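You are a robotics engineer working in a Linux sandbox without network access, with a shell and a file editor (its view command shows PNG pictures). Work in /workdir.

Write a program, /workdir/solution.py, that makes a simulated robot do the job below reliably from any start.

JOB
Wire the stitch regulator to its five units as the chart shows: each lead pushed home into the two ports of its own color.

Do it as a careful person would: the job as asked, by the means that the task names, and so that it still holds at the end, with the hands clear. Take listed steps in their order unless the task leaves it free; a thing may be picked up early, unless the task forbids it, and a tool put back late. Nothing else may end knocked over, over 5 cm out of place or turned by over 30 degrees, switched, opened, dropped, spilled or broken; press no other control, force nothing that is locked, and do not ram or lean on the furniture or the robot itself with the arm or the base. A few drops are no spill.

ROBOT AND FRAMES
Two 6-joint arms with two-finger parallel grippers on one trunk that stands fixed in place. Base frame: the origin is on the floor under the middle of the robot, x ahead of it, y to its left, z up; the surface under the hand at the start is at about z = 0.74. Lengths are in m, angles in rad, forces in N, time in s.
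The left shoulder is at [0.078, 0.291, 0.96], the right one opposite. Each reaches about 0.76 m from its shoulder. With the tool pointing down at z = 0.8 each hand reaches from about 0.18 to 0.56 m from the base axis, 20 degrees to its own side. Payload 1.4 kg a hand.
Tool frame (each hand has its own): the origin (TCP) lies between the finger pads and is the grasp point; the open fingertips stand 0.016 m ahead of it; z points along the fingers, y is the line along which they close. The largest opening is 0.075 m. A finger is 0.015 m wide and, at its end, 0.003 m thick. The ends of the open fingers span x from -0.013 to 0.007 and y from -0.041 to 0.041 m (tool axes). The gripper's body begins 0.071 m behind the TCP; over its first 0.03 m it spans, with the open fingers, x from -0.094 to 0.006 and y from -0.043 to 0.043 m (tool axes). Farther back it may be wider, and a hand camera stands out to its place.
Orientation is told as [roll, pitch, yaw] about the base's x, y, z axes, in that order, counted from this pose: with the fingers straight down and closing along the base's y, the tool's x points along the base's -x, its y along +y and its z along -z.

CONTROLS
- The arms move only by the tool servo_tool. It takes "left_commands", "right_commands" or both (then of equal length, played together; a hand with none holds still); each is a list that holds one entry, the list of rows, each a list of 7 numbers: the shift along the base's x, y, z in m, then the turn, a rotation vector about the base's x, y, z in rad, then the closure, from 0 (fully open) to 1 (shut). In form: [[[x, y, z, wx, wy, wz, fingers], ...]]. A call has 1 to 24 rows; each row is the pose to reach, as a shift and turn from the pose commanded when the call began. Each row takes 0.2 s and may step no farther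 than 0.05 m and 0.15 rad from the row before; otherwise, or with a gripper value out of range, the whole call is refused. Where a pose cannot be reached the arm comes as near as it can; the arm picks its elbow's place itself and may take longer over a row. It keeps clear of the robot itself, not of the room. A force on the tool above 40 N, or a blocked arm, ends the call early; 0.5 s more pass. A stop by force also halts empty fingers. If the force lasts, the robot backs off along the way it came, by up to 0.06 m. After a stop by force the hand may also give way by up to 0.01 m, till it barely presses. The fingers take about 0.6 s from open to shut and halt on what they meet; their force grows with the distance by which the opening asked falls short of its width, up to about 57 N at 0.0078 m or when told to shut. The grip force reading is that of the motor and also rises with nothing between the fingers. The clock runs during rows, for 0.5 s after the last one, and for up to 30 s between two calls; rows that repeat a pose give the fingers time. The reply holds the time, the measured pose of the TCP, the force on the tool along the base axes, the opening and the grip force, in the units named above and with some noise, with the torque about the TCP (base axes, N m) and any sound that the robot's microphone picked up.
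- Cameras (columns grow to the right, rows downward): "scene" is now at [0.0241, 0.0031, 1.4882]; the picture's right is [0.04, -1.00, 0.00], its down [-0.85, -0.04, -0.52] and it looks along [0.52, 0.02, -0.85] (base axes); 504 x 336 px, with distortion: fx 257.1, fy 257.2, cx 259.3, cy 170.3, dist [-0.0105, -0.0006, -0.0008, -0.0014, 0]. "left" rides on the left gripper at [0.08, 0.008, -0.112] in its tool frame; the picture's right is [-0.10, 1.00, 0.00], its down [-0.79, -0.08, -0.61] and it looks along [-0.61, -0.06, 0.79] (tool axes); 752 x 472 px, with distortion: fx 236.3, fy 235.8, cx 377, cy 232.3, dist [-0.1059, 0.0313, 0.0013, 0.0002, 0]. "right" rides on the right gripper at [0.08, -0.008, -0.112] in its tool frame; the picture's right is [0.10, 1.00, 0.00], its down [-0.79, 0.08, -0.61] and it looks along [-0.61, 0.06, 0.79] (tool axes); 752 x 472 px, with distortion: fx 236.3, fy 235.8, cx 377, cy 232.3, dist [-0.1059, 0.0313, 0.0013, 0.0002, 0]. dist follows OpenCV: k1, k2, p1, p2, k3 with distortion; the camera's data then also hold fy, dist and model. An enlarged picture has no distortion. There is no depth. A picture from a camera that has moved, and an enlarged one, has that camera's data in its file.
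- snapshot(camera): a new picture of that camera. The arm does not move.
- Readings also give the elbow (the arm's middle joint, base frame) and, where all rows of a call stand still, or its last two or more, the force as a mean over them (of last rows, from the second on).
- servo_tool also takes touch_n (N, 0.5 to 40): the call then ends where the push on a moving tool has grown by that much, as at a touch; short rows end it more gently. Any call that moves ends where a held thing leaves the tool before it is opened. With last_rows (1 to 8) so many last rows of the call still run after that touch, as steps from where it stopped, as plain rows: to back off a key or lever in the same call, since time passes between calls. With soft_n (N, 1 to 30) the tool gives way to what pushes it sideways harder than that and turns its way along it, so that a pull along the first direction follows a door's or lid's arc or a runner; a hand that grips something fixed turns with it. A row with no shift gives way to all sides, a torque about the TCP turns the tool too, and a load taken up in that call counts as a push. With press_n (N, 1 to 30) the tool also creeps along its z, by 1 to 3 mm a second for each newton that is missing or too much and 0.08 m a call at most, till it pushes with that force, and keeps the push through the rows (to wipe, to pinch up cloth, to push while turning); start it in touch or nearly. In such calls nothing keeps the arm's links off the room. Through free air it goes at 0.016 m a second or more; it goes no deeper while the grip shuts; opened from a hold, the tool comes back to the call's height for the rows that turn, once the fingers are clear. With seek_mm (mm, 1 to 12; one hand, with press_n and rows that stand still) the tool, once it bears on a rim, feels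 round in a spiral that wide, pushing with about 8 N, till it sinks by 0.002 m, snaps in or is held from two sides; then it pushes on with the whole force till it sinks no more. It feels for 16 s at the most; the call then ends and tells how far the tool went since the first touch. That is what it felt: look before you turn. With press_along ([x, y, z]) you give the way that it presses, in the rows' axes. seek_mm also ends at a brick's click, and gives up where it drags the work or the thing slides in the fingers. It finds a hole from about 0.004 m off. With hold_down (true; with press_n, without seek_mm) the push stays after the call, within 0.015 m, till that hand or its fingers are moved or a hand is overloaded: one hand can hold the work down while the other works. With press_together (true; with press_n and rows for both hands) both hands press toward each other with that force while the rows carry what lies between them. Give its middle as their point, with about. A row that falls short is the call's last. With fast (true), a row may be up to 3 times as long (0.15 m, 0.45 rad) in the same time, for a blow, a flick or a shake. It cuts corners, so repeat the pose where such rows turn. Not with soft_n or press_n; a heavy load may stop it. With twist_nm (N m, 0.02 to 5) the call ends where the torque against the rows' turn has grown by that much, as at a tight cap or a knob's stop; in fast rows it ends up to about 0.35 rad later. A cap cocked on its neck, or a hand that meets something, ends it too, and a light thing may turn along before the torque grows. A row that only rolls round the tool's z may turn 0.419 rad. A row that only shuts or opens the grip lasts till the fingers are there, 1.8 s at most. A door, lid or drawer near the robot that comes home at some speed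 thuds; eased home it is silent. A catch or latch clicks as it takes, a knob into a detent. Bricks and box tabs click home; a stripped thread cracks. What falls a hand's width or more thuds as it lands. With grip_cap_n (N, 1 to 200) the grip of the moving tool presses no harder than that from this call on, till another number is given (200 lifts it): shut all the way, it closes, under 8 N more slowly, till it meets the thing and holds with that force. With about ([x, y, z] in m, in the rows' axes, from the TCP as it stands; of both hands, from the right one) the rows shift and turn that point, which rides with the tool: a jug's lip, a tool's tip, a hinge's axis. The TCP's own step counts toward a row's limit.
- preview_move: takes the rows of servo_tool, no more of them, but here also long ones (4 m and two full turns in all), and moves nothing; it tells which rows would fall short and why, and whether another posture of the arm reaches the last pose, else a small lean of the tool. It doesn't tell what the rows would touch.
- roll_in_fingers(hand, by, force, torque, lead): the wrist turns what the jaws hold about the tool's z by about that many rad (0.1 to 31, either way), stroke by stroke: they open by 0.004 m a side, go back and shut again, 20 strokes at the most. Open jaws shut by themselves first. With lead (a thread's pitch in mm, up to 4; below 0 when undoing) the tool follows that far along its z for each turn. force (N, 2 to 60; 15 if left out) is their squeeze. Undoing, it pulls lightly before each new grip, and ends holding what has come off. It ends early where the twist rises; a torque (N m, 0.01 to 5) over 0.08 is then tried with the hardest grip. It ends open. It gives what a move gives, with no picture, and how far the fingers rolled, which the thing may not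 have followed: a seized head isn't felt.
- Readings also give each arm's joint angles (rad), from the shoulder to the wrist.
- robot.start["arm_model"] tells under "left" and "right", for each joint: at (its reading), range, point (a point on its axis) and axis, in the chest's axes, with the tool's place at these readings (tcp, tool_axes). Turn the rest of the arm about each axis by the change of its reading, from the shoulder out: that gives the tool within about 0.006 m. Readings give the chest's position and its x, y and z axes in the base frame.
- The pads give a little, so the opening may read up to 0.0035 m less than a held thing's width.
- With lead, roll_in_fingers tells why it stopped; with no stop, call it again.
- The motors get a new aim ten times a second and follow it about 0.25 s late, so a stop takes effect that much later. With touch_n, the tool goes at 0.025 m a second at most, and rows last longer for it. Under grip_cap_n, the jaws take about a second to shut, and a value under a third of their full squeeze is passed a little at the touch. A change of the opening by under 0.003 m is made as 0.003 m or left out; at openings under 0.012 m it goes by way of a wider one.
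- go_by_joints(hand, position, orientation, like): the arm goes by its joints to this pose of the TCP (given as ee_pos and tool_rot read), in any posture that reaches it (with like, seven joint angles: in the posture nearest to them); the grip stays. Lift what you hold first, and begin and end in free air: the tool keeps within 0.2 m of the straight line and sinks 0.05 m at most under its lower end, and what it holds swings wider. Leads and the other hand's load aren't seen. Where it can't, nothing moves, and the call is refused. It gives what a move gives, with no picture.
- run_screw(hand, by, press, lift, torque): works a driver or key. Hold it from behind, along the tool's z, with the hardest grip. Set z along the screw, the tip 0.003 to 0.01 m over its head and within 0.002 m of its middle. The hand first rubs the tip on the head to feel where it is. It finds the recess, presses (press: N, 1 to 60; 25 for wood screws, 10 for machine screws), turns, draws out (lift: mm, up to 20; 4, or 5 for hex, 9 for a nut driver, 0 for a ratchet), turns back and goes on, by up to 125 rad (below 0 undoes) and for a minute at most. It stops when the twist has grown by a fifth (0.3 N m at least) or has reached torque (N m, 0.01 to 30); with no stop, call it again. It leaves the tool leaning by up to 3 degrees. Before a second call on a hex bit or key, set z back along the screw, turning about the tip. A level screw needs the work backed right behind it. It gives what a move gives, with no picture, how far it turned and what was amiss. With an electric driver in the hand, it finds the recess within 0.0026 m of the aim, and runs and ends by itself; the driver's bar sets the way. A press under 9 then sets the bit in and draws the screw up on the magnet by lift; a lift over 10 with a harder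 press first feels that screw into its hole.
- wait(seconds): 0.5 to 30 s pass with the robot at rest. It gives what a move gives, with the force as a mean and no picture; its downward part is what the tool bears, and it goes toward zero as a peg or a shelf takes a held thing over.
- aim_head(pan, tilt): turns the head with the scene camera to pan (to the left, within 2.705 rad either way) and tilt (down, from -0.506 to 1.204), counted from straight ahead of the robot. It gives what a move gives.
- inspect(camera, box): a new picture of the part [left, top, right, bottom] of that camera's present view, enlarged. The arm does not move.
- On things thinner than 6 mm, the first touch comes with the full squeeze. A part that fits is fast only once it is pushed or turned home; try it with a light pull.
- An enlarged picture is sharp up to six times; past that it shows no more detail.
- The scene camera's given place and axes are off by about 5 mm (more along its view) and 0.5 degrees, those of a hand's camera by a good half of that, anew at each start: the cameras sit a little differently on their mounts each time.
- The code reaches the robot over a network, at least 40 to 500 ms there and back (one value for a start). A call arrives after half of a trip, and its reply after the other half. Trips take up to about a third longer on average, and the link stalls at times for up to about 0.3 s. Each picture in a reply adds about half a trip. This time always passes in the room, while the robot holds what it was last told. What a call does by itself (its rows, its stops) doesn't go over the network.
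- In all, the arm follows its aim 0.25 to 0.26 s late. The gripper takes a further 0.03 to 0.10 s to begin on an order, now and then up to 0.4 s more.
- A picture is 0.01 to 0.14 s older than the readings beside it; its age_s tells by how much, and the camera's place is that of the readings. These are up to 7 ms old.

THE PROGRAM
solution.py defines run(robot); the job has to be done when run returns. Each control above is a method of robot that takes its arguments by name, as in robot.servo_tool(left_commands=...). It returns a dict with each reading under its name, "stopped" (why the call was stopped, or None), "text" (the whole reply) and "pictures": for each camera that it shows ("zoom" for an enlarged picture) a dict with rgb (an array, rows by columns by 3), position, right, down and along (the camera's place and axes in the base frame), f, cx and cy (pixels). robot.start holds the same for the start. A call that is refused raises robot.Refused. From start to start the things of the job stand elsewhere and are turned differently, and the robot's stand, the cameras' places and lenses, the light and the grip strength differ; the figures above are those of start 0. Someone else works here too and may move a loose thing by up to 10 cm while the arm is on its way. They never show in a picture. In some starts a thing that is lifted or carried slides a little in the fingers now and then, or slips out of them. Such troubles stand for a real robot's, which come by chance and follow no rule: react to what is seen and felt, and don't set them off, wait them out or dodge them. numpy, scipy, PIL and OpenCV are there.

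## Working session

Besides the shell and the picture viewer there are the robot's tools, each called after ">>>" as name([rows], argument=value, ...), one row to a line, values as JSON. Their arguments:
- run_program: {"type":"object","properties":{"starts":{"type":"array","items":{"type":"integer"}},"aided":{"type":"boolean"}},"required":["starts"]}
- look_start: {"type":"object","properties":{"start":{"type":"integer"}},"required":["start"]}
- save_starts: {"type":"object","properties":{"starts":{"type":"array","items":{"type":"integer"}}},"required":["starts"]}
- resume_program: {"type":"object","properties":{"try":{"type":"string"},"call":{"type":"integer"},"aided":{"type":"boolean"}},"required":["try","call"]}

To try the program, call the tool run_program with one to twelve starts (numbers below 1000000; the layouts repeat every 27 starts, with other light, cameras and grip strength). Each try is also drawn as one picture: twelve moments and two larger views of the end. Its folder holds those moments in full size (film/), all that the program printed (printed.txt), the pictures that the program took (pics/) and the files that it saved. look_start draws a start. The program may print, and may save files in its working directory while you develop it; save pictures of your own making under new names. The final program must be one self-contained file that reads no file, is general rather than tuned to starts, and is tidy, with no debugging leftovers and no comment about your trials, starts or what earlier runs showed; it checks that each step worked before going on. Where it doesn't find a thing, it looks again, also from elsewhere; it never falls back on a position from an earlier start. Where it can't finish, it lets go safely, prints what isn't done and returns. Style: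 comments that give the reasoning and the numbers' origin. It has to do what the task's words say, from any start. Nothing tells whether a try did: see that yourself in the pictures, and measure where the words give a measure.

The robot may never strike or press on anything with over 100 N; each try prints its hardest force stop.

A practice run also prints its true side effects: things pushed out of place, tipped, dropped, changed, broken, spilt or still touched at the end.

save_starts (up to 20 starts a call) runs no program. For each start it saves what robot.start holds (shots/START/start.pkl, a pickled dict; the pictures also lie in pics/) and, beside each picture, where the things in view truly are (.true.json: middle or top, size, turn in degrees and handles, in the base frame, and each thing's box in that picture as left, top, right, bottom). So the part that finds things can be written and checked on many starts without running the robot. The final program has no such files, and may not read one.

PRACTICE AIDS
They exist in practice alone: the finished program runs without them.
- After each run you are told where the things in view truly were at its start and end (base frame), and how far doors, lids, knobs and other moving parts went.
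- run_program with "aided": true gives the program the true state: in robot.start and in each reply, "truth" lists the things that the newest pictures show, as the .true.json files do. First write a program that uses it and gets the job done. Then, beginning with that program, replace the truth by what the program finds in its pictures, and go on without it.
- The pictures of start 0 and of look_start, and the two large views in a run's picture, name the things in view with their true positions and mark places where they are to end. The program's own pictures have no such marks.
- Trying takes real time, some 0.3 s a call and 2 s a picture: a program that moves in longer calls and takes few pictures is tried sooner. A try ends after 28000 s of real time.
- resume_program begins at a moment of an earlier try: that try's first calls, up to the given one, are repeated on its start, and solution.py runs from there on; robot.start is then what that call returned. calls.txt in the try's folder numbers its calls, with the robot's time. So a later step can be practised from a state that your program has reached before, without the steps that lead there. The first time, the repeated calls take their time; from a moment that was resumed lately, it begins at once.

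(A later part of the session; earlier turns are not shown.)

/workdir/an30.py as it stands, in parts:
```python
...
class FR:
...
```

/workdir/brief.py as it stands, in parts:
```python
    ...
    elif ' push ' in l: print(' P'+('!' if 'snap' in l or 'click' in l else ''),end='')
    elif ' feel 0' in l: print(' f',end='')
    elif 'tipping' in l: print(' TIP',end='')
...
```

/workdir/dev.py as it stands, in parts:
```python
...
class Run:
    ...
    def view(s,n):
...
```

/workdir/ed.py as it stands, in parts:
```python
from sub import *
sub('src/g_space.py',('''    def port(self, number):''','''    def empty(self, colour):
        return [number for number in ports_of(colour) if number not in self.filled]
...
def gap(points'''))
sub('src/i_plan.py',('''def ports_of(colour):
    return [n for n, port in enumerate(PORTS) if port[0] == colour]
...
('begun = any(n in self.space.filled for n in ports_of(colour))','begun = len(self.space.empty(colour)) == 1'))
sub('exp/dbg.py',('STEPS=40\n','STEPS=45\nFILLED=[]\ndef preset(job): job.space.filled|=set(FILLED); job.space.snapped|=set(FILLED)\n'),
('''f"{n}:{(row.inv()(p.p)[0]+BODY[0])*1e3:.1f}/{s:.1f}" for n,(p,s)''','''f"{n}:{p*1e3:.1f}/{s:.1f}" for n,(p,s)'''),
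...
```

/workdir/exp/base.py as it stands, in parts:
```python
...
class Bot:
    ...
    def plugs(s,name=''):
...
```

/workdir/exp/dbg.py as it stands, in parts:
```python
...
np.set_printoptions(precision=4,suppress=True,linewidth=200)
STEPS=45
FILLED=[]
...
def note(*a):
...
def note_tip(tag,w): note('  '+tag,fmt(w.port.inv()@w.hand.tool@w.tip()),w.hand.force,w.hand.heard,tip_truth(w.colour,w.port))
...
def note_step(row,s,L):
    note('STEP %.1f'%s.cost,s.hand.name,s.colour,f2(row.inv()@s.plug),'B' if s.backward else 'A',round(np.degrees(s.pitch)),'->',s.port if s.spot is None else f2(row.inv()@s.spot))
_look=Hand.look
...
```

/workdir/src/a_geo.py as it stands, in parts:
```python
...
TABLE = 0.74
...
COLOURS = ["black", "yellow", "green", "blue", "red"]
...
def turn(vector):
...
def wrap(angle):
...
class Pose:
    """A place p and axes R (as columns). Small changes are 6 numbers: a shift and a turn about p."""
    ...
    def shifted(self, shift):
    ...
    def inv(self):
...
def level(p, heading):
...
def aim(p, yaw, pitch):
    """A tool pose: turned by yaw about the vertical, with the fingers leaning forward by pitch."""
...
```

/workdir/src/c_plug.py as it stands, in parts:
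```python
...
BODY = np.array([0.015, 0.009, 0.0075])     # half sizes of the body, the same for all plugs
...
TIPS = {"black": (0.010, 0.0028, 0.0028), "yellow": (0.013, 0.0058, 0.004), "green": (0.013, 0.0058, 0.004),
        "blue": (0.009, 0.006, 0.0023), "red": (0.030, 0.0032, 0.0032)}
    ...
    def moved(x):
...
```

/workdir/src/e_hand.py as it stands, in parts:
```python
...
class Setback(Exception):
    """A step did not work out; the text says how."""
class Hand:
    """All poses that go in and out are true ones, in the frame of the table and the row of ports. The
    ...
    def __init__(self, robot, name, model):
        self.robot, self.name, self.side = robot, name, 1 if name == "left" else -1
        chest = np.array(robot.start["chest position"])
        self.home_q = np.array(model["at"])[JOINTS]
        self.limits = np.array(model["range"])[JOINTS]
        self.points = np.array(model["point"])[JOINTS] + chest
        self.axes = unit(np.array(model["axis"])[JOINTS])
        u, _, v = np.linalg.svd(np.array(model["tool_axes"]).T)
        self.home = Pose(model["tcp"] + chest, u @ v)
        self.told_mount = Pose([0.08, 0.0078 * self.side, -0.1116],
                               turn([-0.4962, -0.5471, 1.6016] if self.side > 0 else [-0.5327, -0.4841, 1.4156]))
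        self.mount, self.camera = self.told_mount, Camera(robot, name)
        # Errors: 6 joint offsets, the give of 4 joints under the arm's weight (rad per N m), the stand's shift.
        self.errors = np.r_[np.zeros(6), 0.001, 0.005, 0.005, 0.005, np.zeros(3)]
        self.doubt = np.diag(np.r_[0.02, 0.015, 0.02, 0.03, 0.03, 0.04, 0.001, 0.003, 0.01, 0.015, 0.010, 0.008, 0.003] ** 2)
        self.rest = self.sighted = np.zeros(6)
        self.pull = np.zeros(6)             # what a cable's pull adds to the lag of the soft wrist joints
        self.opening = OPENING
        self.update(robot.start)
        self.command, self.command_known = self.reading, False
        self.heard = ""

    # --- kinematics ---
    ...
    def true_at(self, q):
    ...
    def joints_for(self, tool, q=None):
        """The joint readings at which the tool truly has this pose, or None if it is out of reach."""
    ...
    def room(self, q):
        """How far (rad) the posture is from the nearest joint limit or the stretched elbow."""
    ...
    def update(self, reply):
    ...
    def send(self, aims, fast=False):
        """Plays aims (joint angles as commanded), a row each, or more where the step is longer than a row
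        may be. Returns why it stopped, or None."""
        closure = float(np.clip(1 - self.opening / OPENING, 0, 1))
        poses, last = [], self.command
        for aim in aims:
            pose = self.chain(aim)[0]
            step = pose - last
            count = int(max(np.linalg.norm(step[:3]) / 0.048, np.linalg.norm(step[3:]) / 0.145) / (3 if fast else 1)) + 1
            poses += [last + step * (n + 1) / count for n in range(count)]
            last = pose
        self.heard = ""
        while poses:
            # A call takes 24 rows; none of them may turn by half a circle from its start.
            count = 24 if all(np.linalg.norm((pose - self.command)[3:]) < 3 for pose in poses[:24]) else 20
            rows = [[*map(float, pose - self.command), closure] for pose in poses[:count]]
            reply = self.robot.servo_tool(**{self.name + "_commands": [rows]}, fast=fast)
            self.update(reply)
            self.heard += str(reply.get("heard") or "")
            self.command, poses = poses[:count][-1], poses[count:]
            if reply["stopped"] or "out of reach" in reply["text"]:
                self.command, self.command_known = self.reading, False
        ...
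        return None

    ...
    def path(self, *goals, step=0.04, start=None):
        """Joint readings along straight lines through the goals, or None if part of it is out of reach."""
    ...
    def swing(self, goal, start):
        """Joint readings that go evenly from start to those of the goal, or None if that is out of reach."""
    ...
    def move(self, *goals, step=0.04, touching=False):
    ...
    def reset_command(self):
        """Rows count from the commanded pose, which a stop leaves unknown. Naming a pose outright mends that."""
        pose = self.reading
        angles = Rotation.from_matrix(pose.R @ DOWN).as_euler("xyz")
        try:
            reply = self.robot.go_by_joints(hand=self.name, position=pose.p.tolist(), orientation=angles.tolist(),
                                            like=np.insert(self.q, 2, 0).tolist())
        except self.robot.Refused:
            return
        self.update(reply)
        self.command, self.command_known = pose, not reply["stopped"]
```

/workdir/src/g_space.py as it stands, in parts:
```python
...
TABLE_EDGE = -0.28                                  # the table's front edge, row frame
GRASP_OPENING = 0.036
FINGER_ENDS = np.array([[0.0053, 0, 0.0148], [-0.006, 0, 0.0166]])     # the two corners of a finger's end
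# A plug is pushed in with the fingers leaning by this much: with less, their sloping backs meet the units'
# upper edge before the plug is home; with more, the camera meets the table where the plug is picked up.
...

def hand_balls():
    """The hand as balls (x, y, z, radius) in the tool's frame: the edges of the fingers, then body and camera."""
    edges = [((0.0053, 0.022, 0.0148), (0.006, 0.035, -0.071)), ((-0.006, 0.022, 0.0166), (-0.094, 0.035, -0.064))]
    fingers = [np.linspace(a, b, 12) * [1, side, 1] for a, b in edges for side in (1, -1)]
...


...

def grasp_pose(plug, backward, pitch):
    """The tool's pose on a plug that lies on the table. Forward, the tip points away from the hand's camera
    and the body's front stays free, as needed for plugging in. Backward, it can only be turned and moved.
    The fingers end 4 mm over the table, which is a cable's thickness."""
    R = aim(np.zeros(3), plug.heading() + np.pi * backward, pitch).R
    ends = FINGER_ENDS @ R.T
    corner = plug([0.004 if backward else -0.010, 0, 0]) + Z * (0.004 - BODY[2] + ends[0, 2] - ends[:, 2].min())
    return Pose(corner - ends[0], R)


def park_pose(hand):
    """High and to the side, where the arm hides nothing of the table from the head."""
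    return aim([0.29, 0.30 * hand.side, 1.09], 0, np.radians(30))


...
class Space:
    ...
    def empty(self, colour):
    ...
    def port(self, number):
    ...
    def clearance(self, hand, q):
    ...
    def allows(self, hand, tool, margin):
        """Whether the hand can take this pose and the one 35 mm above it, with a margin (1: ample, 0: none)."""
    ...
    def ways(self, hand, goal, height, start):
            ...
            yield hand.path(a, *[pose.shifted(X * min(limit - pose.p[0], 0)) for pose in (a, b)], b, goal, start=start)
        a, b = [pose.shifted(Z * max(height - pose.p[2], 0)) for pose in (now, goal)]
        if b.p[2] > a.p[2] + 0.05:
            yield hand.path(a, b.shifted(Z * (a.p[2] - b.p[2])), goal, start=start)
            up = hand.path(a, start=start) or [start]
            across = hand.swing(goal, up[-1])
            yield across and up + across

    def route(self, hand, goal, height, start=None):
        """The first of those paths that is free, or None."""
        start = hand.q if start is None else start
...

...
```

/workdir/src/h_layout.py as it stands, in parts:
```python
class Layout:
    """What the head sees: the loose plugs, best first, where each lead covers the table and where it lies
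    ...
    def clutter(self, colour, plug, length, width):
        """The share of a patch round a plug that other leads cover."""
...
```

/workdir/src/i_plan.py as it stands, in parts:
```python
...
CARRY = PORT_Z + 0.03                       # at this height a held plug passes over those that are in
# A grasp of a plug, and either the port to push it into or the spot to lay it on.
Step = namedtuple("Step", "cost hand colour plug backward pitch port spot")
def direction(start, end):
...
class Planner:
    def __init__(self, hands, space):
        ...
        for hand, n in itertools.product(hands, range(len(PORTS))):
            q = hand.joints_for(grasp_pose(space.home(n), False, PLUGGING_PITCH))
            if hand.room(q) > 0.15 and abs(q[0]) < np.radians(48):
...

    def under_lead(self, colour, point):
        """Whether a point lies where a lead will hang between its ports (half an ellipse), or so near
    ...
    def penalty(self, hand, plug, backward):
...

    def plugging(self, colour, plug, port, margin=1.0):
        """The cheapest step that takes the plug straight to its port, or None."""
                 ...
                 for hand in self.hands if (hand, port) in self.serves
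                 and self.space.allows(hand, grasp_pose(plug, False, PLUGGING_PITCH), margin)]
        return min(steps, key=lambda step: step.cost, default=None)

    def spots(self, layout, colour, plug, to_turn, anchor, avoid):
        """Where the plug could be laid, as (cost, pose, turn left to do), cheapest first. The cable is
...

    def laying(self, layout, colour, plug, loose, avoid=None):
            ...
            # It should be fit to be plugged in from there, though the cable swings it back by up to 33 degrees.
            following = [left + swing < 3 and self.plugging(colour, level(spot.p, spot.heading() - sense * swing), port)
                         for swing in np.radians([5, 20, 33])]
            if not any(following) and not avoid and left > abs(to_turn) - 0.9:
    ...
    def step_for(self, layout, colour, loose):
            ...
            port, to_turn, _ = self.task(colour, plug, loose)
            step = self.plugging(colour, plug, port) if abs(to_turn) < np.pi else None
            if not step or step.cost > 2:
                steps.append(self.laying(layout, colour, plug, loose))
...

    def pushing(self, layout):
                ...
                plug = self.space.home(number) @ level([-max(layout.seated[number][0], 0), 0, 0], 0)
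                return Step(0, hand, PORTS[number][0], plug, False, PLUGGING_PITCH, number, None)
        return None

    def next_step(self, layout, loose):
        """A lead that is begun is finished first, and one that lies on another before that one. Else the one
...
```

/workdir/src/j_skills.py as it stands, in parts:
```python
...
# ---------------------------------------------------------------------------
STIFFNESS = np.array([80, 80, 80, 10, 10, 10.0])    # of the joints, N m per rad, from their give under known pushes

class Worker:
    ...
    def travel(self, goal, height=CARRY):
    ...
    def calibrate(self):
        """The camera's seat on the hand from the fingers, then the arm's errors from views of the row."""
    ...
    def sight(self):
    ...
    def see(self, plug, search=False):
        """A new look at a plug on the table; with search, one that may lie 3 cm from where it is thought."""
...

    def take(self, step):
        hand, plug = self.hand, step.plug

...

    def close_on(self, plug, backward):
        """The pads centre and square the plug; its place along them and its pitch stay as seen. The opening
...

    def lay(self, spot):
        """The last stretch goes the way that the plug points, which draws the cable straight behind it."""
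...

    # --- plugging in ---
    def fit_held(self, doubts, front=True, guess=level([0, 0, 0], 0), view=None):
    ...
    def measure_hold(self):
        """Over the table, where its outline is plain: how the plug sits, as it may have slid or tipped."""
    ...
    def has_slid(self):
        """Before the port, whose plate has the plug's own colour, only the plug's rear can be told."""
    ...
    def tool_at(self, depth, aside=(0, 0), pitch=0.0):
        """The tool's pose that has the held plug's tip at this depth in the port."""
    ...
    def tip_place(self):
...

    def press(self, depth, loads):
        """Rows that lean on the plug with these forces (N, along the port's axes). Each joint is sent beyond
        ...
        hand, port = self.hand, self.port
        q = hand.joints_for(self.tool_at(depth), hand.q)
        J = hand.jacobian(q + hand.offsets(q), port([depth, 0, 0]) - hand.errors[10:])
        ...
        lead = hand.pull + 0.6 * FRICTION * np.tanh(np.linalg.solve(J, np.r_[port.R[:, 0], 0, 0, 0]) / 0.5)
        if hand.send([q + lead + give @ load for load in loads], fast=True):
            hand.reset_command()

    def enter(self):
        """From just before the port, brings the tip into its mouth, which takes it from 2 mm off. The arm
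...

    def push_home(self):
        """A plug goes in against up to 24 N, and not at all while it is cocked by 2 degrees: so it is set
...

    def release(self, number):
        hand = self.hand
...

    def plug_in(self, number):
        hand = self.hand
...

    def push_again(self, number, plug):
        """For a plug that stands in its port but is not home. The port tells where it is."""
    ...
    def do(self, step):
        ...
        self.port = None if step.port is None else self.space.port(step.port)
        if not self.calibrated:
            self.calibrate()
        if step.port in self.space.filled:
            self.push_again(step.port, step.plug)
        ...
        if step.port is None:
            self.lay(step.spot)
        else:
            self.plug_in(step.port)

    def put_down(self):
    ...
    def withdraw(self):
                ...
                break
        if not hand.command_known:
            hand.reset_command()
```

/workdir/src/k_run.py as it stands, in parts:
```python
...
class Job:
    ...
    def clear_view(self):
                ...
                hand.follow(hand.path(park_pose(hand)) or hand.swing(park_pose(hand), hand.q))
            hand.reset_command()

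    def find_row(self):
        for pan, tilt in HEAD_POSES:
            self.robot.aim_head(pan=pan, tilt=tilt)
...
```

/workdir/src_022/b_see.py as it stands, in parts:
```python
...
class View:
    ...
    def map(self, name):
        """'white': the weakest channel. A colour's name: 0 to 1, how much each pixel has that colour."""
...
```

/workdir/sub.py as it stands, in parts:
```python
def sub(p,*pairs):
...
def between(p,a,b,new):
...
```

```bash
cd /workdir && cp -r src src_029 && cat > e1.py <<'E'
from sub import *
# ---- hand
sub('src/e_hand.py',
('''        self.command, self.command_known = self.reading, False
        self.heard = ""
''','''        self.command = self.reading
        self.heard = ""
'''),
('''            reply = self.robot.servo_tool(**{self.name + "_commands": [rows]}, fast=fast)
''','''            try:
                reply = self.robot.servo_tool(**{self.name + "_commands": [rows]}, fast=fast)
            except self.robot.Refused as refusal:
                return f"refused: {refusal}"
'''),
('''                self.command, self.command_known = self.reading, False
                return reply''','''                self.reset_command()
                return reply'''),
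('''        """Rows count from the commanded pose, which a stop leaves unknown. Naming a pose outright mends that."""
        pose = self.reading
''','''        """Rows count from the commanded pose, which a stop of either arm leaves unknown. Naming a pose
        outright mends that."""
        pose = self.command = self.reading
'''),
('''        try:
            reply = self.robot.go_by_joints(hand=self.name, position=pose.p.tolist(), orientation=angles.tolist(),
                                            like=np.insert(self.q, 2, 0).tolist())
        except self.robot.Refused:
            return
        self.update(reply)
        self.command, self.command_known = pose, not reply["stopped"]
''','''        with suppress(self.robot.Refused):
            self.update(self.robot.go_by_joints(hand=self.name, position=pose.p.tolist(), orientation=angles.tolist(),
                                                like=np.insert(self.q, 2, 0).tolist()))
'''))
sub('src/k_run.py',('''            hand.reset_command()

    def find_row''','''
    def find_row'''))
# ---- space
between('src/g_space.py','# A plug is pushed in with','\n\ndef hand_balls','''# A plug is pushed in with the fingers leaning by this much, port by port: with less, their sloping backs meet
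# the unit's upper edge before the plug is home (the screen is the highest); with more, the camera meets the
# table where the plug is picked up.
PLUGGING_PITCH = np.radians([35] * 8 + [38, 35])
''')
between('src/g_space.py','def grasp_pose','\n\ndef park_pose','''def grasp_pose(plug, backward, pitch):
    """The tool's pose on a plug that lies on the table. Forward, the tip points away from the hand's camera
    and the body's front stays free, as needed for plugging in. Backward, it can only be turned and moved.
    The fingers end 4 mm over the plug's underside, which is a cable's thickness."""
    R = aim(np.zeros(3), np.pi * backward, pitch).R
    ends = FINGER_ENDS @ R.T
    corner = X * (0.004 if backward else -0.010) + Z * (0.004 - BODY[2] + ends[0, 2] - ends[:, 2].min())
    tool = plug @ Pose(corner - ends[0], R)
    lowest = min(tool(FINGER_ENDS + Y * side * GRASP_OPENING / 2)[:, 2].min() for side in (1, -1))
    return tool.shifted(Z * max(TABLE + 0.002 - lowest, 0))
''')
between('src/g_space.py','        a, b = [pose.shifted(Z * max(height - pose.p[2], 0))','\n    def route','''        a, b = [pose.shifted(Z * max(height - pose.p[2], 0)) for pose in (now, goal)]
        if b.p[2] > a.p[2] + 0.05:
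            yield hand.path(a, b.shifted(Z * (a.p[2] - b.p[2])), goal, start=start)
        up = hand.path(a, start=start) or [start]
        across = hand.swing(b, up[-1])
        if across and min(hand.true_at(q).p[2] for q in across) > height - 0.02:
            down = hand.path(goal, start=across[-1])
            yield down and up + across + down
''')
# ---- plan
sub('src/i_plan.py',
('''# A grasp of a plug, and either the port to push it into or the spot to lay it on.''',
'''# A grasp of a plug, and the port to push it into or the spot to lay it on. With both, it is set down on that
# spot on its way to the port and taken anew with the pitch for plugging in.'''),
('grasp_pose(space.home(n), False, PLUGGING_PITCH)','grasp_pose(space.home(n), False, PLUGGING_PITCH[n])'),
('plug, False, PLUGGING_PITCH, number, None)','plug, False, PLUGGING_PITCH[number], number, None)'),
('''self.plugging(colour, level(spot.p, spot.heading() - sense * swing), port)
                         for swing''','''
                         next(self.pluggings(colour, level(spot.p, spot.heading() - sense * swing), port), None)
                         for swing'''),
('swing < 3 and \n','swing < 3 and\n'),
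('''            step = self.plugging(colour, plug, port) if abs(to_turn) < np.pi else None
''','''            # A lead that has cost many steps is let go the other way round too, which leaves a loop in it.
            stubborn = sum(step.colour == colour for step in self.tried) > 9
            step = self.plugging(layout, colour, plug, port) if abs(to_turn) < np.pi or stubborn else None
'''),
('if not step or step.cost > 2:','if not step or step.cost > 2.5:'))
between('src/i_plan.py','    def plugging(','    def spots(','''    def pluggings(self, colour, plug, port):
        """The grasps from which a hand can go on to the port, as steps, cheapest first. More upright
        fingers reach plugs that are turned 35 degrees farther, but have to take them anew on the way."""
        way = 3 * np.linalg.norm(self.space.port(port).p - plug.p)
        steps = [Step(self.serves[hand, port] + way + self.penalty(hand, plug, False) + 0.9 * (pitch < 0.5),
                      hand, colour, plug, False, pitch, port, None)
                 for hand in self.hands for pitch in (PLUGGING_PITCH[port], *np.radians([20, 3, -12, -25]))
                 if (hand, port) in self.serves and abs(wrap(plug.heading() - direction(hand.points[0], plug.p))) < 2.3]
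        return (step for step in sorted(steps, key=lambda step: step.cost)
                if self.space.allows(step.hand, grasp_pose(plug, False, step.pitch), 1))

    def plugging(self, layout, colour, plug, port):
        """The cheapest step that ends with the plug in its port, or None."""
        row, end = self.space.row, self.space.port(port)([-0.10, 0, 0])
        finished = [other for other in COLOURS if not self.space.empty(other)]
        spots = []
        for part, dx, dy, turned in itertools.product((0, 0.25, 0.5, 0.75, 1), (0, -0.03, 0.03), (0, -0.03, 0.03), (0.25, 0.5, 0.75, 1)):
            place = plug.p + part * (end - plug.p) + row.R @ [dx, dy, 0]
            spot = level([*place[:2], TABLE + BODY[2]], plug.heading() - turned * wrap(plug.heading() - row.heading()))
            if TABLE_EDGE + 0.045 < row.inv()(spot.p)[0] < -0.07:
                cost = 25 * layout.clutter(colour, spot, 0.036, 0.027) + sum(self.under_lead(lead, spot.p) for lead in finished)
                spots.append((cost + 0.2 * turned + 0.1 * abs(part - 0.25) + 4 * np.hypot(dx, dy), spot))
        spots.sort(key=lambda item: item[0])
        for step in self.pluggings(colour, plug, port):
            if step.pitch == PLUGGING_PITCH[port]:
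                return step
            for cost, spot in spots:
                if all(self.space.allows(step.hand, grasp_pose(spot, False, pitch), 1) for pitch in (PLUGGING_PITCH[port], step.pitch)):
                    return step._replace(cost=step.cost + cost, spot=spot)
        return None

''')
# ---- skills
between('src/j_skills.py','    def take(','    def close_on(','''    def grasp_on(self, plug, backward, pitch):
        """The tool's pose on a plug as seen. The pads square a plug that is rolled by a few degrees, but
        catch it by its edges if it lies aslant on a cable: then the hand slants with it, as far as it can."""
        roll, nose, heading = Rotation.from_matrix(plug.R).as_euler("xyz")
        tilt = np.array([wrap(4 * roll) / 4, nose])
        tilt = np.sign(tilt) * np.clip(np.abs(tilt) - np.radians([4, 1.5]), 0, np.radians([15, 8]))
        for part in (1, 0.5, 0):
            slanted = Pose(plug.p, Rotation.from_euler("xyz", [*(part * tilt), heading]).as_matrix())
            pose = grasp_pose(slanted, backward, pitch)
            if self.space.allows(self.hand, pose, 0):
                return pose
        raise Setback("the plug lies otherwise than planned")

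    def is_round(self, plug, backward, pitch):
        """Whether the open fingers stand where they are to close."""
        miss = turn(-Z * plug.heading()) @ (self.hand.tool.p - self.grasp_on(plug, backward, pitch).p)
        note("  grasp miss", (miss * 1e3).round(1), self.hand.force)  #DBG
        return (np.abs(miss + Z * 0.0005) < ([0.005, 0.005, 0.0035] if self.port is None else [0.0035, 0.005, 0.0025])).all()

    def take(self, step):
        hand, grasp = self.hand, (step.backward, step.pitch)
        hand.opening = GRASP_OPENING
        self.travel(self.grasp_on(step.plug, *grasp).shifted(Z * 0.04), CARRY + 0.04)
        plug = self.see(step.plug, search=True)
        if abs(wrap(plug.heading() - step.plug.heading())) > 0.6:
            raise Setback("the plug lies otherwise than planned")
        for attempt in range(4):
            if attempt % 2 == 0:
                hand.move(self.grasp_on(plug, *grasp).shifted(Z * 0.016), step=0.015)
                plug = self.see(plug)
            hand.move(self.grasp_on(plug, *grasp), step=0.008, touching=True)
            plug = self.see(plug)
            if self.is_round(plug, *grasp):
                self.close_on(plug, step.backward)
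                return
        raise Setback("the fingers did not get round the plug")

    def take_anew(self, spot, pitch):
        """Sets the held plug down and takes it with this pitch. The fingers stay close on both sides,
        so the cable cannot swing it away meanwhile."""
        hand = self.hand
        self.set_down(spot)
        plug = hand.tool @ self.held
        plug = level([*plug.p[:2], TABLE + BODY[2]], plug.heading())
        before = np.arcsin(hand.tool.R[:, 2] @ plug.R[:, 0])
        self.loosen(2 * BODY[1] + 0.007)
        hand.move(*[grasp_pose(plug, False, between) for between in np.linspace(before, pitch, 4)[1:]], step=0.01, touching=True)
        for _ in range(3):
            plug = self.see(plug)
            square = level(plug.p, np.arctan2(-hand.tool.R[0, 1], hand.tool.R[1, 1]))
            square = Pose(plug.p, turn(Z * (square.heading() - plug.heading())) @ plug.R)
            if self.is_round(square, False, pitch):
                break
            hand.move(self.grasp_on(square, False, pitch), step=0.005, touching=True)
        self.close_on(square, False)

''')
between('src/j_skills.py','    def lay(','    # --- plugging in','''    def set_down(self, spot):
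        """The last stretch goes the way that the plug points, which draws the cable straight behind it."""
        goal = spot.shifted(Z * (min(self.seen.p[2] - spot.p[2], 0.002) - 0.001)) @ self.held.inv()
        before = goal.shifted(0.012 * Z - 0.025 * spot.R[:, 0])
        self.travel(before if self.space.allows(self.hand, before, 0.3) else goal.shifted(0.012 * Z))
        self.hand.move(goal, step=0.01, touching=True)

    def loosen(self, opening):
        hand = self.hand
        hand.opening, hand.pull = opening, np.zeros(6)
        hand.send([hand.q] * 3)
        self.held = None

    def let_go(self, away):
        self.loosen(GRASP_OPENING)
        self.hand.move(self.hand.tool.shifted(away), step=0.02)

''')
sub('src/j_skills.py',
('''        if hand.send([q + lead + give @ load for load in loads], fast=True):
            hand.reset_command()
''','''        hand.send([q + lead + give @ load for load in loads], fast=True)
'''),
('''        if not hand.command_known:
            hand.reset_command()
''',''),
('''            self.lay(step.spot)
        else:
            self.plug_in(step.port)
''','''            self.set_down(step.spot)
            self.let_go(Z * 0.05)
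        else:
            self.plug_in(step.port, step.spot)
'''),
('''        if not self.calibrated:
            self.calibrate()
''','''        self.hand.reset_command()
        if not self.calibrated:
            self.calibrate()
'''),
('grasp_pose(plug, False, PLUGGING_PITCH)','grasp_pose(plug, False, PLUGGING_PITCH[number])'),
('''STIFFNESS = ''','''PADS = np.array([0, 0, 0.010])                      # tool frame: the middle of the patch by which a plug is held
STIFFNESS = '''))
between('src/j_skills.py','    def push_home(','    def release(','''    def follow_pivot(self):
        """A plug that is guided by its port turns between the pads. Its axis runs through the port's mouth,
        which tells by how much. The first 0.4 mm of a miss are put down to play and error of sight."""
        tip = self.port.inv() @ self.hand.tool @ self.tip()
        miss = tip.p[2] - tip.p[0] * tip.R[2, 0]
        angle = np.sign(miss) * max(abs(miss) - 0.0004, 0) / self.port.inv()(self.hand.tool(PADS))[0]
        pivot = turn(-Y * np.clip(angle, -0.12, 0.12))
        self.held = Pose(PADS - pivot @ PADS, pivot) @ self.held

    def push_home(self):
        """A plug slides in lightly, and takes up to 24 N over its last 8 mm. Cocked by 2 degrees it wedges,
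        so it is set straight before each push, and in later pushes tilted a little either way. Over 20 N
        the command lies so far ahead that a push of more than 0.6 s would count as a blocked arm.
        Returns whether the plug snapped in."""
        hand, length = self.hand, TIPS[self.colour][0]
        for attempt, (force, pitch) in enumerate(((19, 0), (24, 0), (24, -1), (24, 1), (27, 0), (27, -2), (27, 2))):
            pitch = np.radians(pitch)
            if self.tip_place()[0] < length - 0.013:
                if attempt:
                    hand.move(self.tool_at(self.tip_place()[0], pitch=pitch), step=0.002, touching=True)
                hand.move(self.tool_at(length - 0.007, pitch=pitch), step=0.002, touching=True)
                self.sight()
                note_tip("slide", self)  #DBG
                self.follow_pivot()
                if self.tip_place()[0] < length - 0.013 and attempt % 2 == 0:
                    continue
            depth = min(self.tip_place()[0], length)
            if np.linalg.norm((self.tool_at(depth, pitch=pitch) - hand.tool)[3:]) > np.radians(0.7):
                hand.move(self.tool_at(depth, pitch=pitch), step=0.002, touching=True)
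                note_tip("straight", self)  #DBG
            self.press(min(depth + 0.004, length), [[f, 0, 0] for f in (5, 10, 15, 18, force, force, 18, force, force, 18, 12, 7, 3)], pitch)
            if "snap" in hand.heard or "click" in hand.heard:
                note_tip(f"push {force}", self)  #DBG
                return True
            self.sight()
            note_tip(f"push {force}", self)  #DBG
            self.follow_pivot()
        return False

''')
sub('src/j_skills.py',('def press(self, depth, loads):','def press(self, depth, loads, pitch=0.0):'),('q = hand.joints_for(self.tool_at(depth), hand.q)','q = hand.joints_for(self.tool_at(depth, pitch=pitch), hand.q)'))
between('src/j_skills.py','    def plug_in(','    def push_again(','''    def sits_well(self):
        """Whether the pads have the plug's rear half, and the hand has room when the plug is home."""
        x, _, z = self.held.inv()(PADS)
        home = self.hand.joints_for(self.tool_at(TIPS[self.colour][0]))
        return (-0.0135 < x < 0 and -0.003 < z < 0.0075 and self.hand.room(home) > 0.03
                and self.space.clearance(self.hand, home) > -0.002)

    def plug_in(self, number, spot):
        hand, length, pitch = self.hand, TIPS[self.colour][0], PLUGGING_PITCH[number]
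        if spot:
            self.take_anew(spot, pitch)
        spot = spot or level([*self.seen.p[:2], TABLE + BODY[2]], self.seen.heading())
        lifted = hand.tool.shifted(Z * 0.035)
        hand.move(lifted, step=0.015)
        for attempt in range(4):
            self.measure_hold()
            if not self.sits_well():
                if attempt == 3:
                    break
                self.take_anew(spot, pitch)
                hand.move(lifted, step=0.015)
                continue
            self.travel(self.tool_at(-0.028, (0, 0.008)))
            self.sight()
            if (attempt >= 2 or not self.has_slid()) and self.enter():
                if self.push_home():
                    self.space.snapped.add(number)
                if number in self.space.snapped or self.tip_place()[0] > length - 0.0005:
                    self.release(number)
                    return
                hand.move(self.tool_at(-0.008), step=0.004, touching=True)
            hand.move(self.tool_at(-0.028, (0, 0.004)), step=0.01)
            self.travel(lifted)
        raise Setback("the plug did not go in")

''')
sub('exp/dbg.py',("s.port if s.spot is None else f2(row.inv()@s.spot))","'' if s.spot is None else f2(row.inv()@s.spot),'' if s.port is None else s.port)"),('STEPS=45','STEPS=40'))
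E
python3 e1.py && ./b.sh exp/dbg.py && grep -n "command_known" src/*.py; cat > an36.py <<'E'
import sys,time
from an30 import *
class FakeHead:
    def __init__(s,R,n): s.v=[R.view(k) for k in (n-2,n-1,n)]
    def look(s,*a): return s.v.pop(0)
def setup(run,n,filled=()):
    R=Run(run); k=int(run.split('start')[1]); fr=FR(k if k<14 else 0); H=[Hand(fr,k,fr.start['arm_model'][k]) for k in('left','right')]
    sp=Space(R.row)
    seat=[l for l in R.notes if l.startswith(f'{n} SEATED')]
    if seat: sp.filled={int(w.split(':')[0]) for w in seat[0].split()[2:]}; sp.snapped=set(sp.filled)
    L=Layout(FakeHead(R,n),sp); loose={c:[p for _,p in L.plugs[c][:len(sp.empty(c))]] for c in COLOURS}
    return R,H,sp,L,loose
def f2(P): return f"({P.p[0]*1e3:.0f},{P.p[1]*1e3:.0f} {np.degrees(P.heading())%360:.0f})"
def show(row,s): return s and ' '.join(map(str,('%.1f'%s.cost,s.hand.name,s.colour,f2(row.inv()@s.plug),'B' if s.backward else 'A',round(np.degrees(s.pitch)),'->','' if s.spot is None else f2(row.inv()@s.spot),s.port)))
if __name__=='__main__':
  for a in sys.argv[1:]:
    run,n=a.split(':'); t=time.time(); R,H,sp,L,loose=setup(run,int(n)); t1=time.time()
    print(a,show(R.row,Planner(H,sp).next_step(L,loose)),round(t1-t,1),round(time.time()-t1,1))
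E
python3 an36.py 029_start0:740 029_start0:412 029_start0:599 029_start1:918 029_start1:11 029_start2:361 029_start5:86
```

```text
029_start0:740 2.4 left green (-150,0 201) A -25 -> (-150,30 241) 5 2.8 0.1
029_start0:412 3.5 right blue (-213,-43 150) A 20 -> (-213,-73 112) 6 2.3 1.4
029_start0:599 2.1 left yellow (-128,81 231) A 20 -> (-128,111 263) 4 2.4 0.1
029_start1:918 1.5 left green (-112,21 244) A 35 ->  5 2.3 0.7
029_start1:11 5.0 right blue (-45,-157 211) B 42 -> (-140,-239 300) None 1.6 2.9
029_start2:361 2.9 left black (-90,435 106) A 20 -> (-92,351 79) 3 1.8 1.2
029_start5:86 2.0 right blue (-142,-231 261) A -12 -> (-102,-225 286) 8 1.7 0.1
```

>>> run_program(starts=[0,1,3,4], aided=true)

```text
start 0: the program ran to its end; ended at 1310 s after 743 calls; force stops 0; side effects: none; picture: runs/030_start0/film.png
truly, at the start (base frame, m): black lead middle [0.439, 0.34, 0.743]; black plug middle [0.357, 0.412, 0.747], turned 72.0 degrees; black plug middle [0.33, 0.332, 0.747], turned 72.0 degrees; yellow lead middle [0.517, 0.195, 0.743]; yellow plug middle [0.426, 0.207, 0.747], turned 121.0 degrees; yellow plug middle [0.47, 0.135, 0.747], turned 121.0 degrees; green lead middle [0.534, 0.041, 0.754]; green plug middle [0.492, 0.065, 0.747], turned 84.0 degrees; green plug middle [0.484, -0.018, 0.747], turned 84.0 degrees; blue lead middle [0.423, -0.13, 0.743]; blue plug middle [0.334, -0.068, 0.747], turned 78.0 degrees; blue plug middle [0.316, -0.15, 0.747], turned 78.0 degrees; red lead middle [0.494, -0.267, 0.743]; red plug middle [0.389, -0.3, 0.747], turned 126.0 degrees; red plug middle [0.439, -0.368, 0.747], turned 126.0 degrees
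truly, at the end (base frame, m): black lead middle [0.448, 0.266, 0.761]; black plug middle [0.53, 0.15, 0.782], turned -90.0 degrees; black plug middle [0.53, 0.385, 0.782], turned -90.0 degrees; yellow lead middle [0.501, 0.197, 0.759]; yellow plug middle [0.531, 0.305, 0.782], turned -90.0 degrees; yellow plug middle [0.531, 0.1, 0.782], turned -90.0 degrees; green lead middle [0.494, 0.116, 0.785]; green plug middle [0.531, 0.228, 0.782], turned -90.0 degrees; green plug middle [0.531, 0.05, 0.782], turned -90.0 degrees; blue lead middle [0.503, -0.094, 0.763]; blue plug middle [0.529, 0.0, 0.782], turned -90.0 degrees; blue plug middle [0.529, -0.155, 0.782], turned -90.0 degrees; red lead middle [0.477, -0.166, 0.762]; red plug middle [0.54, -0.05, 0.782], turned -90.0 degrees; red plug middle [0.54, -0.265, 0.782], turned -90.0 degrees
381 SETBACK the plug did not go in
408 SETBACK the fingers do not hold the plug alone
555 SETBACK the plug is not where it was seen
All ten plugs are home.
calls 743 clock 1306.6

start 1: the program ran to its end; ended at 751 s after 511 calls; force stops 0; side effects: none; picture: runs/030_start1/film.png
truly, at the start (base frame, m): black lead middle [0.478, 0.405, 0.743]; black plug middle [0.427, 0.458, 0.747], turned 79.0 degrees; black plug middle [0.411, 0.375, 0.747], turned 79.0 degrees; yellow lead middle [0.469, 0.252, 0.743]; yellow plug middle [0.383, 0.304, 0.747], turned 112.0 degrees; yellow plug middle [0.414, 0.226, 0.747], turned 112.0 degrees; green lead middle [0.386, 0.155, 0.743]; green plug middle [0.276, 0.133, 0.747], turned 127.0 degrees; green plug middle [0.326, 0.066, 0.747], turned 127.0 degrees; blue lead middle [0.479, -0.029, 0.743]; blue plug middle [0.407, 0.015, 0.747], turned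 121.0 degrees; blue plug middle [0.451, -0.056, 0.747], turned 121.0 degrees; red lead middle [0.493, -0.217, 0.744]; red plug middle [0.439, -0.21, 0.747], turned 96.0 degrees; red plug middle [0.448, -0.294, 0.747], turned 96.0 degrees
truly, at the end (base frame, m): black lead middle [0.431, 0.32, 0.767]; black plug middle [0.479, 0.434, 0.782], turned -88.0 degrees; black plug middle [0.48, 0.2, 0.782], turned -90.0 degrees; yellow lead middle [0.441, 0.262, 0.763]; yellow plug middle [0.481, 0.355, 0.782], turned -90.0 degrees; yellow plug middle [0.482, 0.15, 0.782], turned -90.0 degrees; green lead middle [0.387, 0.192, 0.761]; green plug middle [0.481, 0.1, 0.782], turned -90.0 degrees; green plug middle [0.481, 0.278, 0.782], turned -90.0 degrees; blue lead middle [0.441, -0.043, 0.765]; blue plug middle [0.479, 0.05, 0.782], turned -89.0 degrees; blue plug middle [0.48, -0.105, 0.782], turned -90.0 degrees; red lead middle [0.44, -0.105, 0.772]; red plug middle [0.49, 0.0, 0.782], turned -90.0 degrees; red plug middle [0.49, -0.215, 0.782], turned -90.0 degrees
109 SETBACK out of reach
270 SETBACK no free way
All ten plugs are home.
calls 511 clock 748.8

start 3: the program ran to its end; ended at 1369 s after 866 calls; force stops 0; side effects: none; picture: runs/030_start3/film.png
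truly, at the start (base frame, m): black lead middle [0.438, 0.276, 0.743]; black plug middle [0.344, 0.331, 0.747], turned 84.0 degrees; black plug middle [0.334, 0.248, 0.747], turned 82.0 degrees; yellow lead middle [0.476, 0.113, 0.743]; yellow plug middle [0.395, 0.152, 0.747], turned 113.0 degrees; yellow plug middle [0.428, 0.075, 0.747], turned 113.0 degrees; green lead middle [0.474, -0.055, 0.743]; green plug middle [0.402, -0.033, 0.747], turned 110.0 degrees; green plug middle [0.43, -0.112, 0.747], turned 110.0 degrees; blue lead middle [0.444, -0.205, 0.743]; blue plug middle [0.342, -0.182, 0.747], turned 102.0 degrees; blue plug middle [0.36, -0.264, 0.747], turned 102.0 degrees; red lead middle [0.447, -0.34, 0.743]; red plug middle [0.333, -0.331, 0.747], turned 120.0 degrees; red plug middle [0.376, -0.404, 0.747], turned 120.0 degrees; wiring chart middle [0.731, -0.133, 0.873], turned -96.0 degrees
truly, at the end (base frame, m): black lead middle [0.446, 0.164, 0.761]; black plug middle [0.48, 0.285, 0.782], turned -90.0 degrees; black plug middle [0.48, 0.05, 0.782], turned -90.0 degrees; yellow lead middle [0.462, 0.089, 0.76]; yellow plug middle [0.481, 0.205, 0.782], turned -90.0 degrees; yellow plug middle [0.481, 0.0, 0.782], turned -90.0 degrees; green lead middle [0.434, 0.032, 0.759]; green plug middle [0.481, 0.128, 0.782], turned -90.0 degrees; green plug middle [0.481, -0.05, 0.782], turned -90.0 degrees; blue lead middle [0.466, -0.195, 0.762]; blue plug middle [0.479, -0.1, 0.782], turned -90.0 degrees; blue plug middle [0.479, -0.255, 0.782], turned -90.0 degrees; red lead middle [0.433, -0.258, 0.759]; red plug middle [0.489, -0.15, 0.782], turned -90.0 degrees; red plug middle [0.49, -0.365, 0.782], turned -90.0 degrees; quilting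 thread cone middle [0.425, 0.5, 0.79], turned -90.0 degrees
226 SETBACK no free way
417 SETBACK the plug did not go in
827 SETBACK the plug did not go in
All ten plugs are home.
calls 866 clock 1366.2

start 4: the program ran to its end; ended at 782 s after 489 calls; force stops 0; side effects: none; picture: runs/030_start4/film.png
truly, at the start (base frame, m): black lead middle [0.489, 0.351, 0.743]; black plug middle [0.399, 0.405, 0.747], turned 79.0 degrees; black plug middle [0.384, 0.322, 0.747], turned 79.0 degrees; yellow lead middle [0.523, 0.144, 0.744]; yellow plug middle [0.481, 0.143, 0.747], turned 73.0 degrees; yellow plug middle [0.457, 0.063, 0.747], turned 73.0 degrees; green lead middle [0.479, 0.055, 0.743]; green plug middle [0.366, 0.079, 0.747], turned 115.0 degrees; green plug middle [0.402, 0.004, 0.747], turned 115.0 degrees; blue lead middle [0.499, -0.112, 0.743]; blue plug middle [0.415, -0.081, 0.747], turned 80.0 degrees; blue plug middle [0.401, -0.164, 0.747], turned 80.0 degrees; red lead middle [0.446, -0.263, 0.743]; red plug middle [0.344, -0.211, 0.747], turned 85.0 degrees; red plug middle [0.337, -0.295, 0.747], turned 85.0 degrees
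truly, at the end (base frame, m): black lead middle [0.484, 0.264, 0.767]; black plug middle [0.53, 0.15, 0.782], turned -90.0 degrees; black plug middle [0.53, 0.385, 0.782], turned -90.0 degrees; yellow lead middle [0.497, 0.205, 0.763]; yellow plug middle [0.531, 0.305, 0.782], turned -90.0 degrees; yellow plug middle [0.531, 0.1, 0.782], turned -90.0 degrees; green lead middle [0.442, 0.153, 0.76]; green plug middle [0.531, 0.05, 0.782], turned -90.0 degrees; green plug middle [0.531, 0.227, 0.782], turned -89.0 degrees; blue lead middle [0.517, -0.094, 0.762]; blue plug middle [0.529, 0.0, 0.782], turned -90.0 degrees; blue plug middle [0.53, -0.155, 0.782], turned -90.0 degrees; red lead middle [0.506, -0.155, 0.76]; red plug middle [0.54, -0.05, 0.782], turned -90.0 degrees; red plug middle [0.54, -0.265, 0.782], turned -90.0 degrees
368 SETBACK no free way
All ten plugs are home.
calls 489 clock 779.0
```

```bash
cd /workdir; sed -i "s/elif ' feel 0' in l/elif ' slide ' in l: print(' s',end='')\n    elif '  width' in l: print(' g',end='')\n    elif ' feel 0' in l/" brief.py; for s in 0 1 3 4; do python3 brief.py 030_start$s | cut -c1-210; done
```

```text
   [9] bla(-214,282 162) bla(-188,362 163) yel(-117,158 212) yel(-73,86 211) gre(-59,-68 174) gre(-51,15 176) blu(-229,-199 167) blu(-211,-117 168) red(-148,-344 216) red(-99,-411 216) gre>yel
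9 4.3 left green (-59,-68 174) B 25 -> (-186,-80 240) g   [36] gre(-187,-69 186) gre(-132,49 127) 
36 4.3 right red (-148,-344 216) B 3 -> (-152,-180 90) g   [61] red(-152,-187 134) 
61 2.6 right red (-152,-187 134) A 3 -> (-139,-165 100) 7 g g f s s P P!   [109] red(-112,-406 264) 
109 0.6 right red (-112,-406 264) A 35 ->  9 g f s s <blocked> P s s <blocked> P s s <blocked> P s g f s s P P!   [201]  
201 4.2 left yellow (-117,158 212) B 15 -> (-120,278 90) g   [217] yel(-120,274 127) yel(-74,83 202) 
217 2.2 left yellow (-120,274 127) A -12 -> (-115,299 95) 1 g g f P!   [256]  
256 4.5 right yellow (-76,84 209) B 35 -> (-190,64 270) g   [272] yel(-195,73 250) 
272 1.2 left yellow (-195,73 250) A 35 ->  4 g f f P!   [305]  
305 3.9 left green (-136,48 122) B 15 -> (-174,143 60) g   [321] gre(-194,-58 212) gre(-183,128 92) 
321 2.0 left green (-183,128 92) A 3 -> (-172,183 69) 2 g g g g g **  the plug did not go in   [388] gre(-210,-18 187) gre(-194,138 102) 
388 2.6 left green (-210,-18 187) A -25 -> (-182,17 231) 5 g g **  the fingers do not hold the plug alone   [414] gre(-196,133 191) gre(-182,31 214) 
414 3.7 left black (-188,362 162) B -12 -> (-148,441 90) g   [430] bla(-144,436 119) 
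430 1.4 left black (-144,436 119) A 35 ->  3 g f P!   [457] bla(-217,279 122) bla(-22,101 155) gre(-200,24 210) 
457 2.4 left black (-217,279 122) A 3 -> (-188,293 91) 0 g g f P!   [492] gre(-225,115 204) 
492 4.5 left green (-204,25 211) A 3 -> (-126,6 248) 5 g g f P!   [526] gre(-213,56 140) gre(-32,1 188) 
526 4.0 left green (-213,56 140) B 15 -> (-190,191 75) g   [542] gre(-182,145 90) 
542 3.5 left green (-182,145 90) A 3 -> (-212,175 68) 2 g **  the plug is not where it was seen   [561] gre(-212,132 96) 
561 1.9 left green (-212,132 96) A -12 -> (-184,144 48) 2 g g f P!   [600]  
600 2.8 right blue (-211,-117 168) A -25 -> (-183,-100 126) 6 g g g f f f f f f f f P!   [691]  
691 4.6 right blue (-231,-200 165) B 15 -> (-190,-241 285) g   [707] blu(-203,-244 272) 
707 2.2 right blue (-203,-244 272) A 3 -> (-178,-234 294) 8 g g f P P!   [743]  

   [9] bla(-84,276 170) bla(-68,358 170) yel(-110,206 201) yel(-79,128 201) gre(-218,34 217) gre(-168,-33 217) blu(-88,-85 211) blu(-44,-157 211) red(-45,-310 185) red(-37,-393 185) 
9 5.0 right blue (-44,-157 211) B 42 -> (-140,-239 300) g   [34] blu(-135,-232 258) blu(-98,-86 175) 
34 4.2 left blue (-98,-86 175) B 15 -> (-121,57 60) g   [59] blu(-154,-201 296) blu(-125,51 106) 
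59 2.4 right blue (-125,51 106) A 35 ->  6 g f f f P!   [97] blu(-178,-189 224) 
97 3.9 left blue (-178,-189 224) A 25 -> (-80,-270 315) g **  out of reach   [113] blu(-88,-260 299) 
113 1.1 right blue (-88,-260 299) A 38 ->  8 g f P!   [140]  
140 5.2 right red (-46,-310 186) B 35 -> (-186,-231 120) g   [156] red(-180,-238 122) red(-68,-402 234) 
156 2.1 right red (-180,-238 122) A 35 ->  7 g f s s P P!   [191] red(-101,-331 221) 
191 2.9 right red (-101,-331 221) B 15 -> (-80,-320 300) g   [207] red(-81,-320 249) 
207 1.6 right red (-81,-320 249) A -25 -> (-125,-316 305) 9 g g f s s P P!   [253]  
253 4.3 left black (-84,276 169) B 15 -> (-186,190 270) g   [269] bla(-192,200 236) bla(-82,366 143) 
269 4.1 right yellow (-79,128 201) B 42 -> (-90,55 270) **  no free way   [274]  
274 4.5 left yellow (-110,206 199) B 3 -> (-140,343 90) g   [290] bla(-198,204 222) yel(-143,340 141) yel(-103,139 249) 
290 2.0 left yellow (-103,139 249) A 20 -> (-100,50 276) 4 g g f P P!   [328] yel(-139,311 131) 
328 2.7 left yellow (-139,311 131) A 3 -> (-169,281 98) 1 g g f P P!   [365]  
365 1.6 left black (-86,366 131) A -12 -> (-89,358 98) 0 g g f P!   [399] bla(-206,250 144) 
399 3.8 left black (-206,250 144) B 3 -> (-190,144 285) g   [416] bla(-203,147 261) 
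416 0.9 left black (-203,147 261) A 35 ->  3 g f P P!   [446]  
446 1.9 left green (-168,-33 217) A 20 -> (-151,20 253) 2 g g f P P!   [483] gre(-221,42 276) 
483 1.5 left green (-221,42 276) A 35 ->  5 g f P!   [511]  

   [9] bla(-160,298 174) bla(-150,381 175) yel(-97,204 203) yel(-65,126 204) gre(-91,18 199) gre(-63,-62 199) blu(-153,-133 192) blu(-135,-215 192) red(-153,-277 210) red(-110,-349 210) 
9 6.5 left green (-91,18 199) B 15 -> (-186,117 75) g   [34] gre(-188,113 129) gre(-77,-69 236) 
34 3.1 left yellow (-65,126 205) A -25 -> (-130,20 243) 4 g g f P!   [74] yel(-115,202 196) 
74 4.0 left yellow (-115,202 196) B 3 -> (-80,230 60) g   [91] yel(-89,242 79) 
91 2.2 left yellow (-89,242 79) A 20 -> (-122,245 59) 1 g g f P P!   [126] yel(-26,57 158) 
126 4.2 right green (-77,-69 236) B 15 -> (-87,-154 300) g   [151] gre(-186,106 122) gre(-97,-144 283) 
151 1.7 right green (-97,-144 283) A 35 ->  5 g f P!   [179] gre(-200,108 201) 
179 4.7 left green (-200,108 201) B -12 -> (-80,220 45) g   [196] gre(-86,229 51) 
196 1.0 left green (-86,229 51) A 35 ->  2 g f P P!   [225]  
225 3.6 left blue (-153,-132 190) B 35 -> (-113,-27 75) **  no free way   [230]  
230 4.1 right blue (-153,-132 190) B -12 -> (-177,-10 105) g   [246] blu(-179,-17 144) blu(-137,-215 200) 
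246 2.3 right blue (-179,-17 144) A 20 -> (-159,-25 108) 6 g g f f f f f f f f f f f f f f f f f f f f f f f f **  the plug did not go in   [424] blu(-159,-35 108) blu(-158,-219 199) 
424 1.3 right blue (-158,-32 108) A 35 ->  6 g f P!   [451]  
451 3.4 right blue (-159,-220 193) B 3 -> (-80,-190 300) g   [467] blu(-131,-225 261) 
467 1.6 right blue (-131,-225 261) A 20 -> (-93,-190 286) 8 g g f P!   [500]  
500 4.4 right red (-153,-277 211) B 3 -> (-206,-159 90) g   [516] red(-209,-163 141) red(-125,-360 239) 
516 1.6 right red (-125,-360 239) A 20 -> (-113,-338 269) 9 g g f s s P P!   [558] red(-208,-159 175) 
558 4.0 right red (-208,-159 175) B -12 -> (-190,-124 90) g   [574] red(-202,-118 123) 
574 1.1 right red (-202,-118 123) A 35 ->  7 g f s s P!   [607]  
607 4.2 left black (-160,298 174) B -12 -> (-190,184 270) g   [623] bla(-190,188 221) 
623 2.5 left black (-152,383 168) B -25 -> (-91,407 60) g   [639] bla(-190,187 196) bla(-94,407 96) 
639 0.4 left black (-94,407 96) A 35 ->  0 g f P P!   [668] bla(-192,185 186) 
668 4.5 left black (-192,185 186) B 3 -> (-190,144 255) g   [684] bla(-200,144 214) 
684 3.0 left black (-200,144 214) A 20 -> (-175,133 251) 3 g g g f f f f f f f f f f f f f f f f f f **  the plug did not go in   [834] bla(-187,135 251) 
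834 1.7 left black (-187,135 251) A 35 ->  3 g f f P!   [866]  

   [9] bla(-161,273 170) bla(-146,355 170) yel(-86,13 163) yel(-62,93 163) gre(-177,30 205) gre(-141,-46 205) blu(-144,-214 170) blu(-129,-131 170) red(-198,-346 175) red(-190,-263 175) yel>gre
9 3.5 left yellow (-62,93 163) B 25 -> (-87,205 75) g   [34] yel(-87,204 77) 
34 0.4 left yellow (-87,204 77) A 35 ->  1 g f P!   [61] yel(-88,17 189) 
61 4.1 right yellow (-88,17 189) B 25 -> (-170,99 270) g   [86] yel(-178,100 244) 
86 1.2 left yellow (-178,100 244) A 35 ->  4 g f P!   [114]  
114 1.9 left green (-141,-46 205) A 3 -> (-131,10 244) 2 g g f P!   [148] gre(-177,44 277) 
148 1.4 left green (-177,44 277) A 35 ->  5 g f P!   [175]  
175 3.8 left blue (-130,-131 171) B 15 -> (-132,-13 90) g   [191] blu(-133,-21 118) 
191 1.6 right blue (-133,-21 118) A 35 ->  6 g f f P!   [223]  
223 3.9 right blue (-145,-215 167) B 15 -> (-127,-224 285) g   [239] blu(-148,-241 258) 
239 2.0 right blue (-148,-241 258) A 3 -> (-100,-205 283) 8 g g f P!   [273]  
273 4.4 left black (-146,355 170) B -12 -> (-139,434 90) g   [289] bla(-140,433 133) 
289 2.7 left black (-140,433 133) A 20 -> (-130,349 100) 3 g g f P!   [333] bla(-188,260 131) 
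333 2.8 left black (-188,260 131) A -25 -> (-144,297 99) 0 g g f P!   [367]  
367 3.7 left red (-190,-262 174) B 35 -> (-185,-140 90) **  no free way   [372]  
372 4.2 right red (-190,-262 174) B -12 -> (-185,-140 90) g   [388] red(-199,-346 185) red(-184,-147 129) 
388 2.6 right red (-199,-346 185) B -25 -> (-93,-375 300) g   [404] red(-183,-145 166) red(-94,-373 262) 
404 0.5 right red (-94,-373 262) A 35 ->  9 g f s s P!   [437]  
437 4.7 left red (-184,-144 168) B 15 -> (-190,-124 90) g   [453] red(-201,-122 133) 
453 1.9 right red (-201,-122 133) A 35 ->  7 g f s s P P!   [489]  
```

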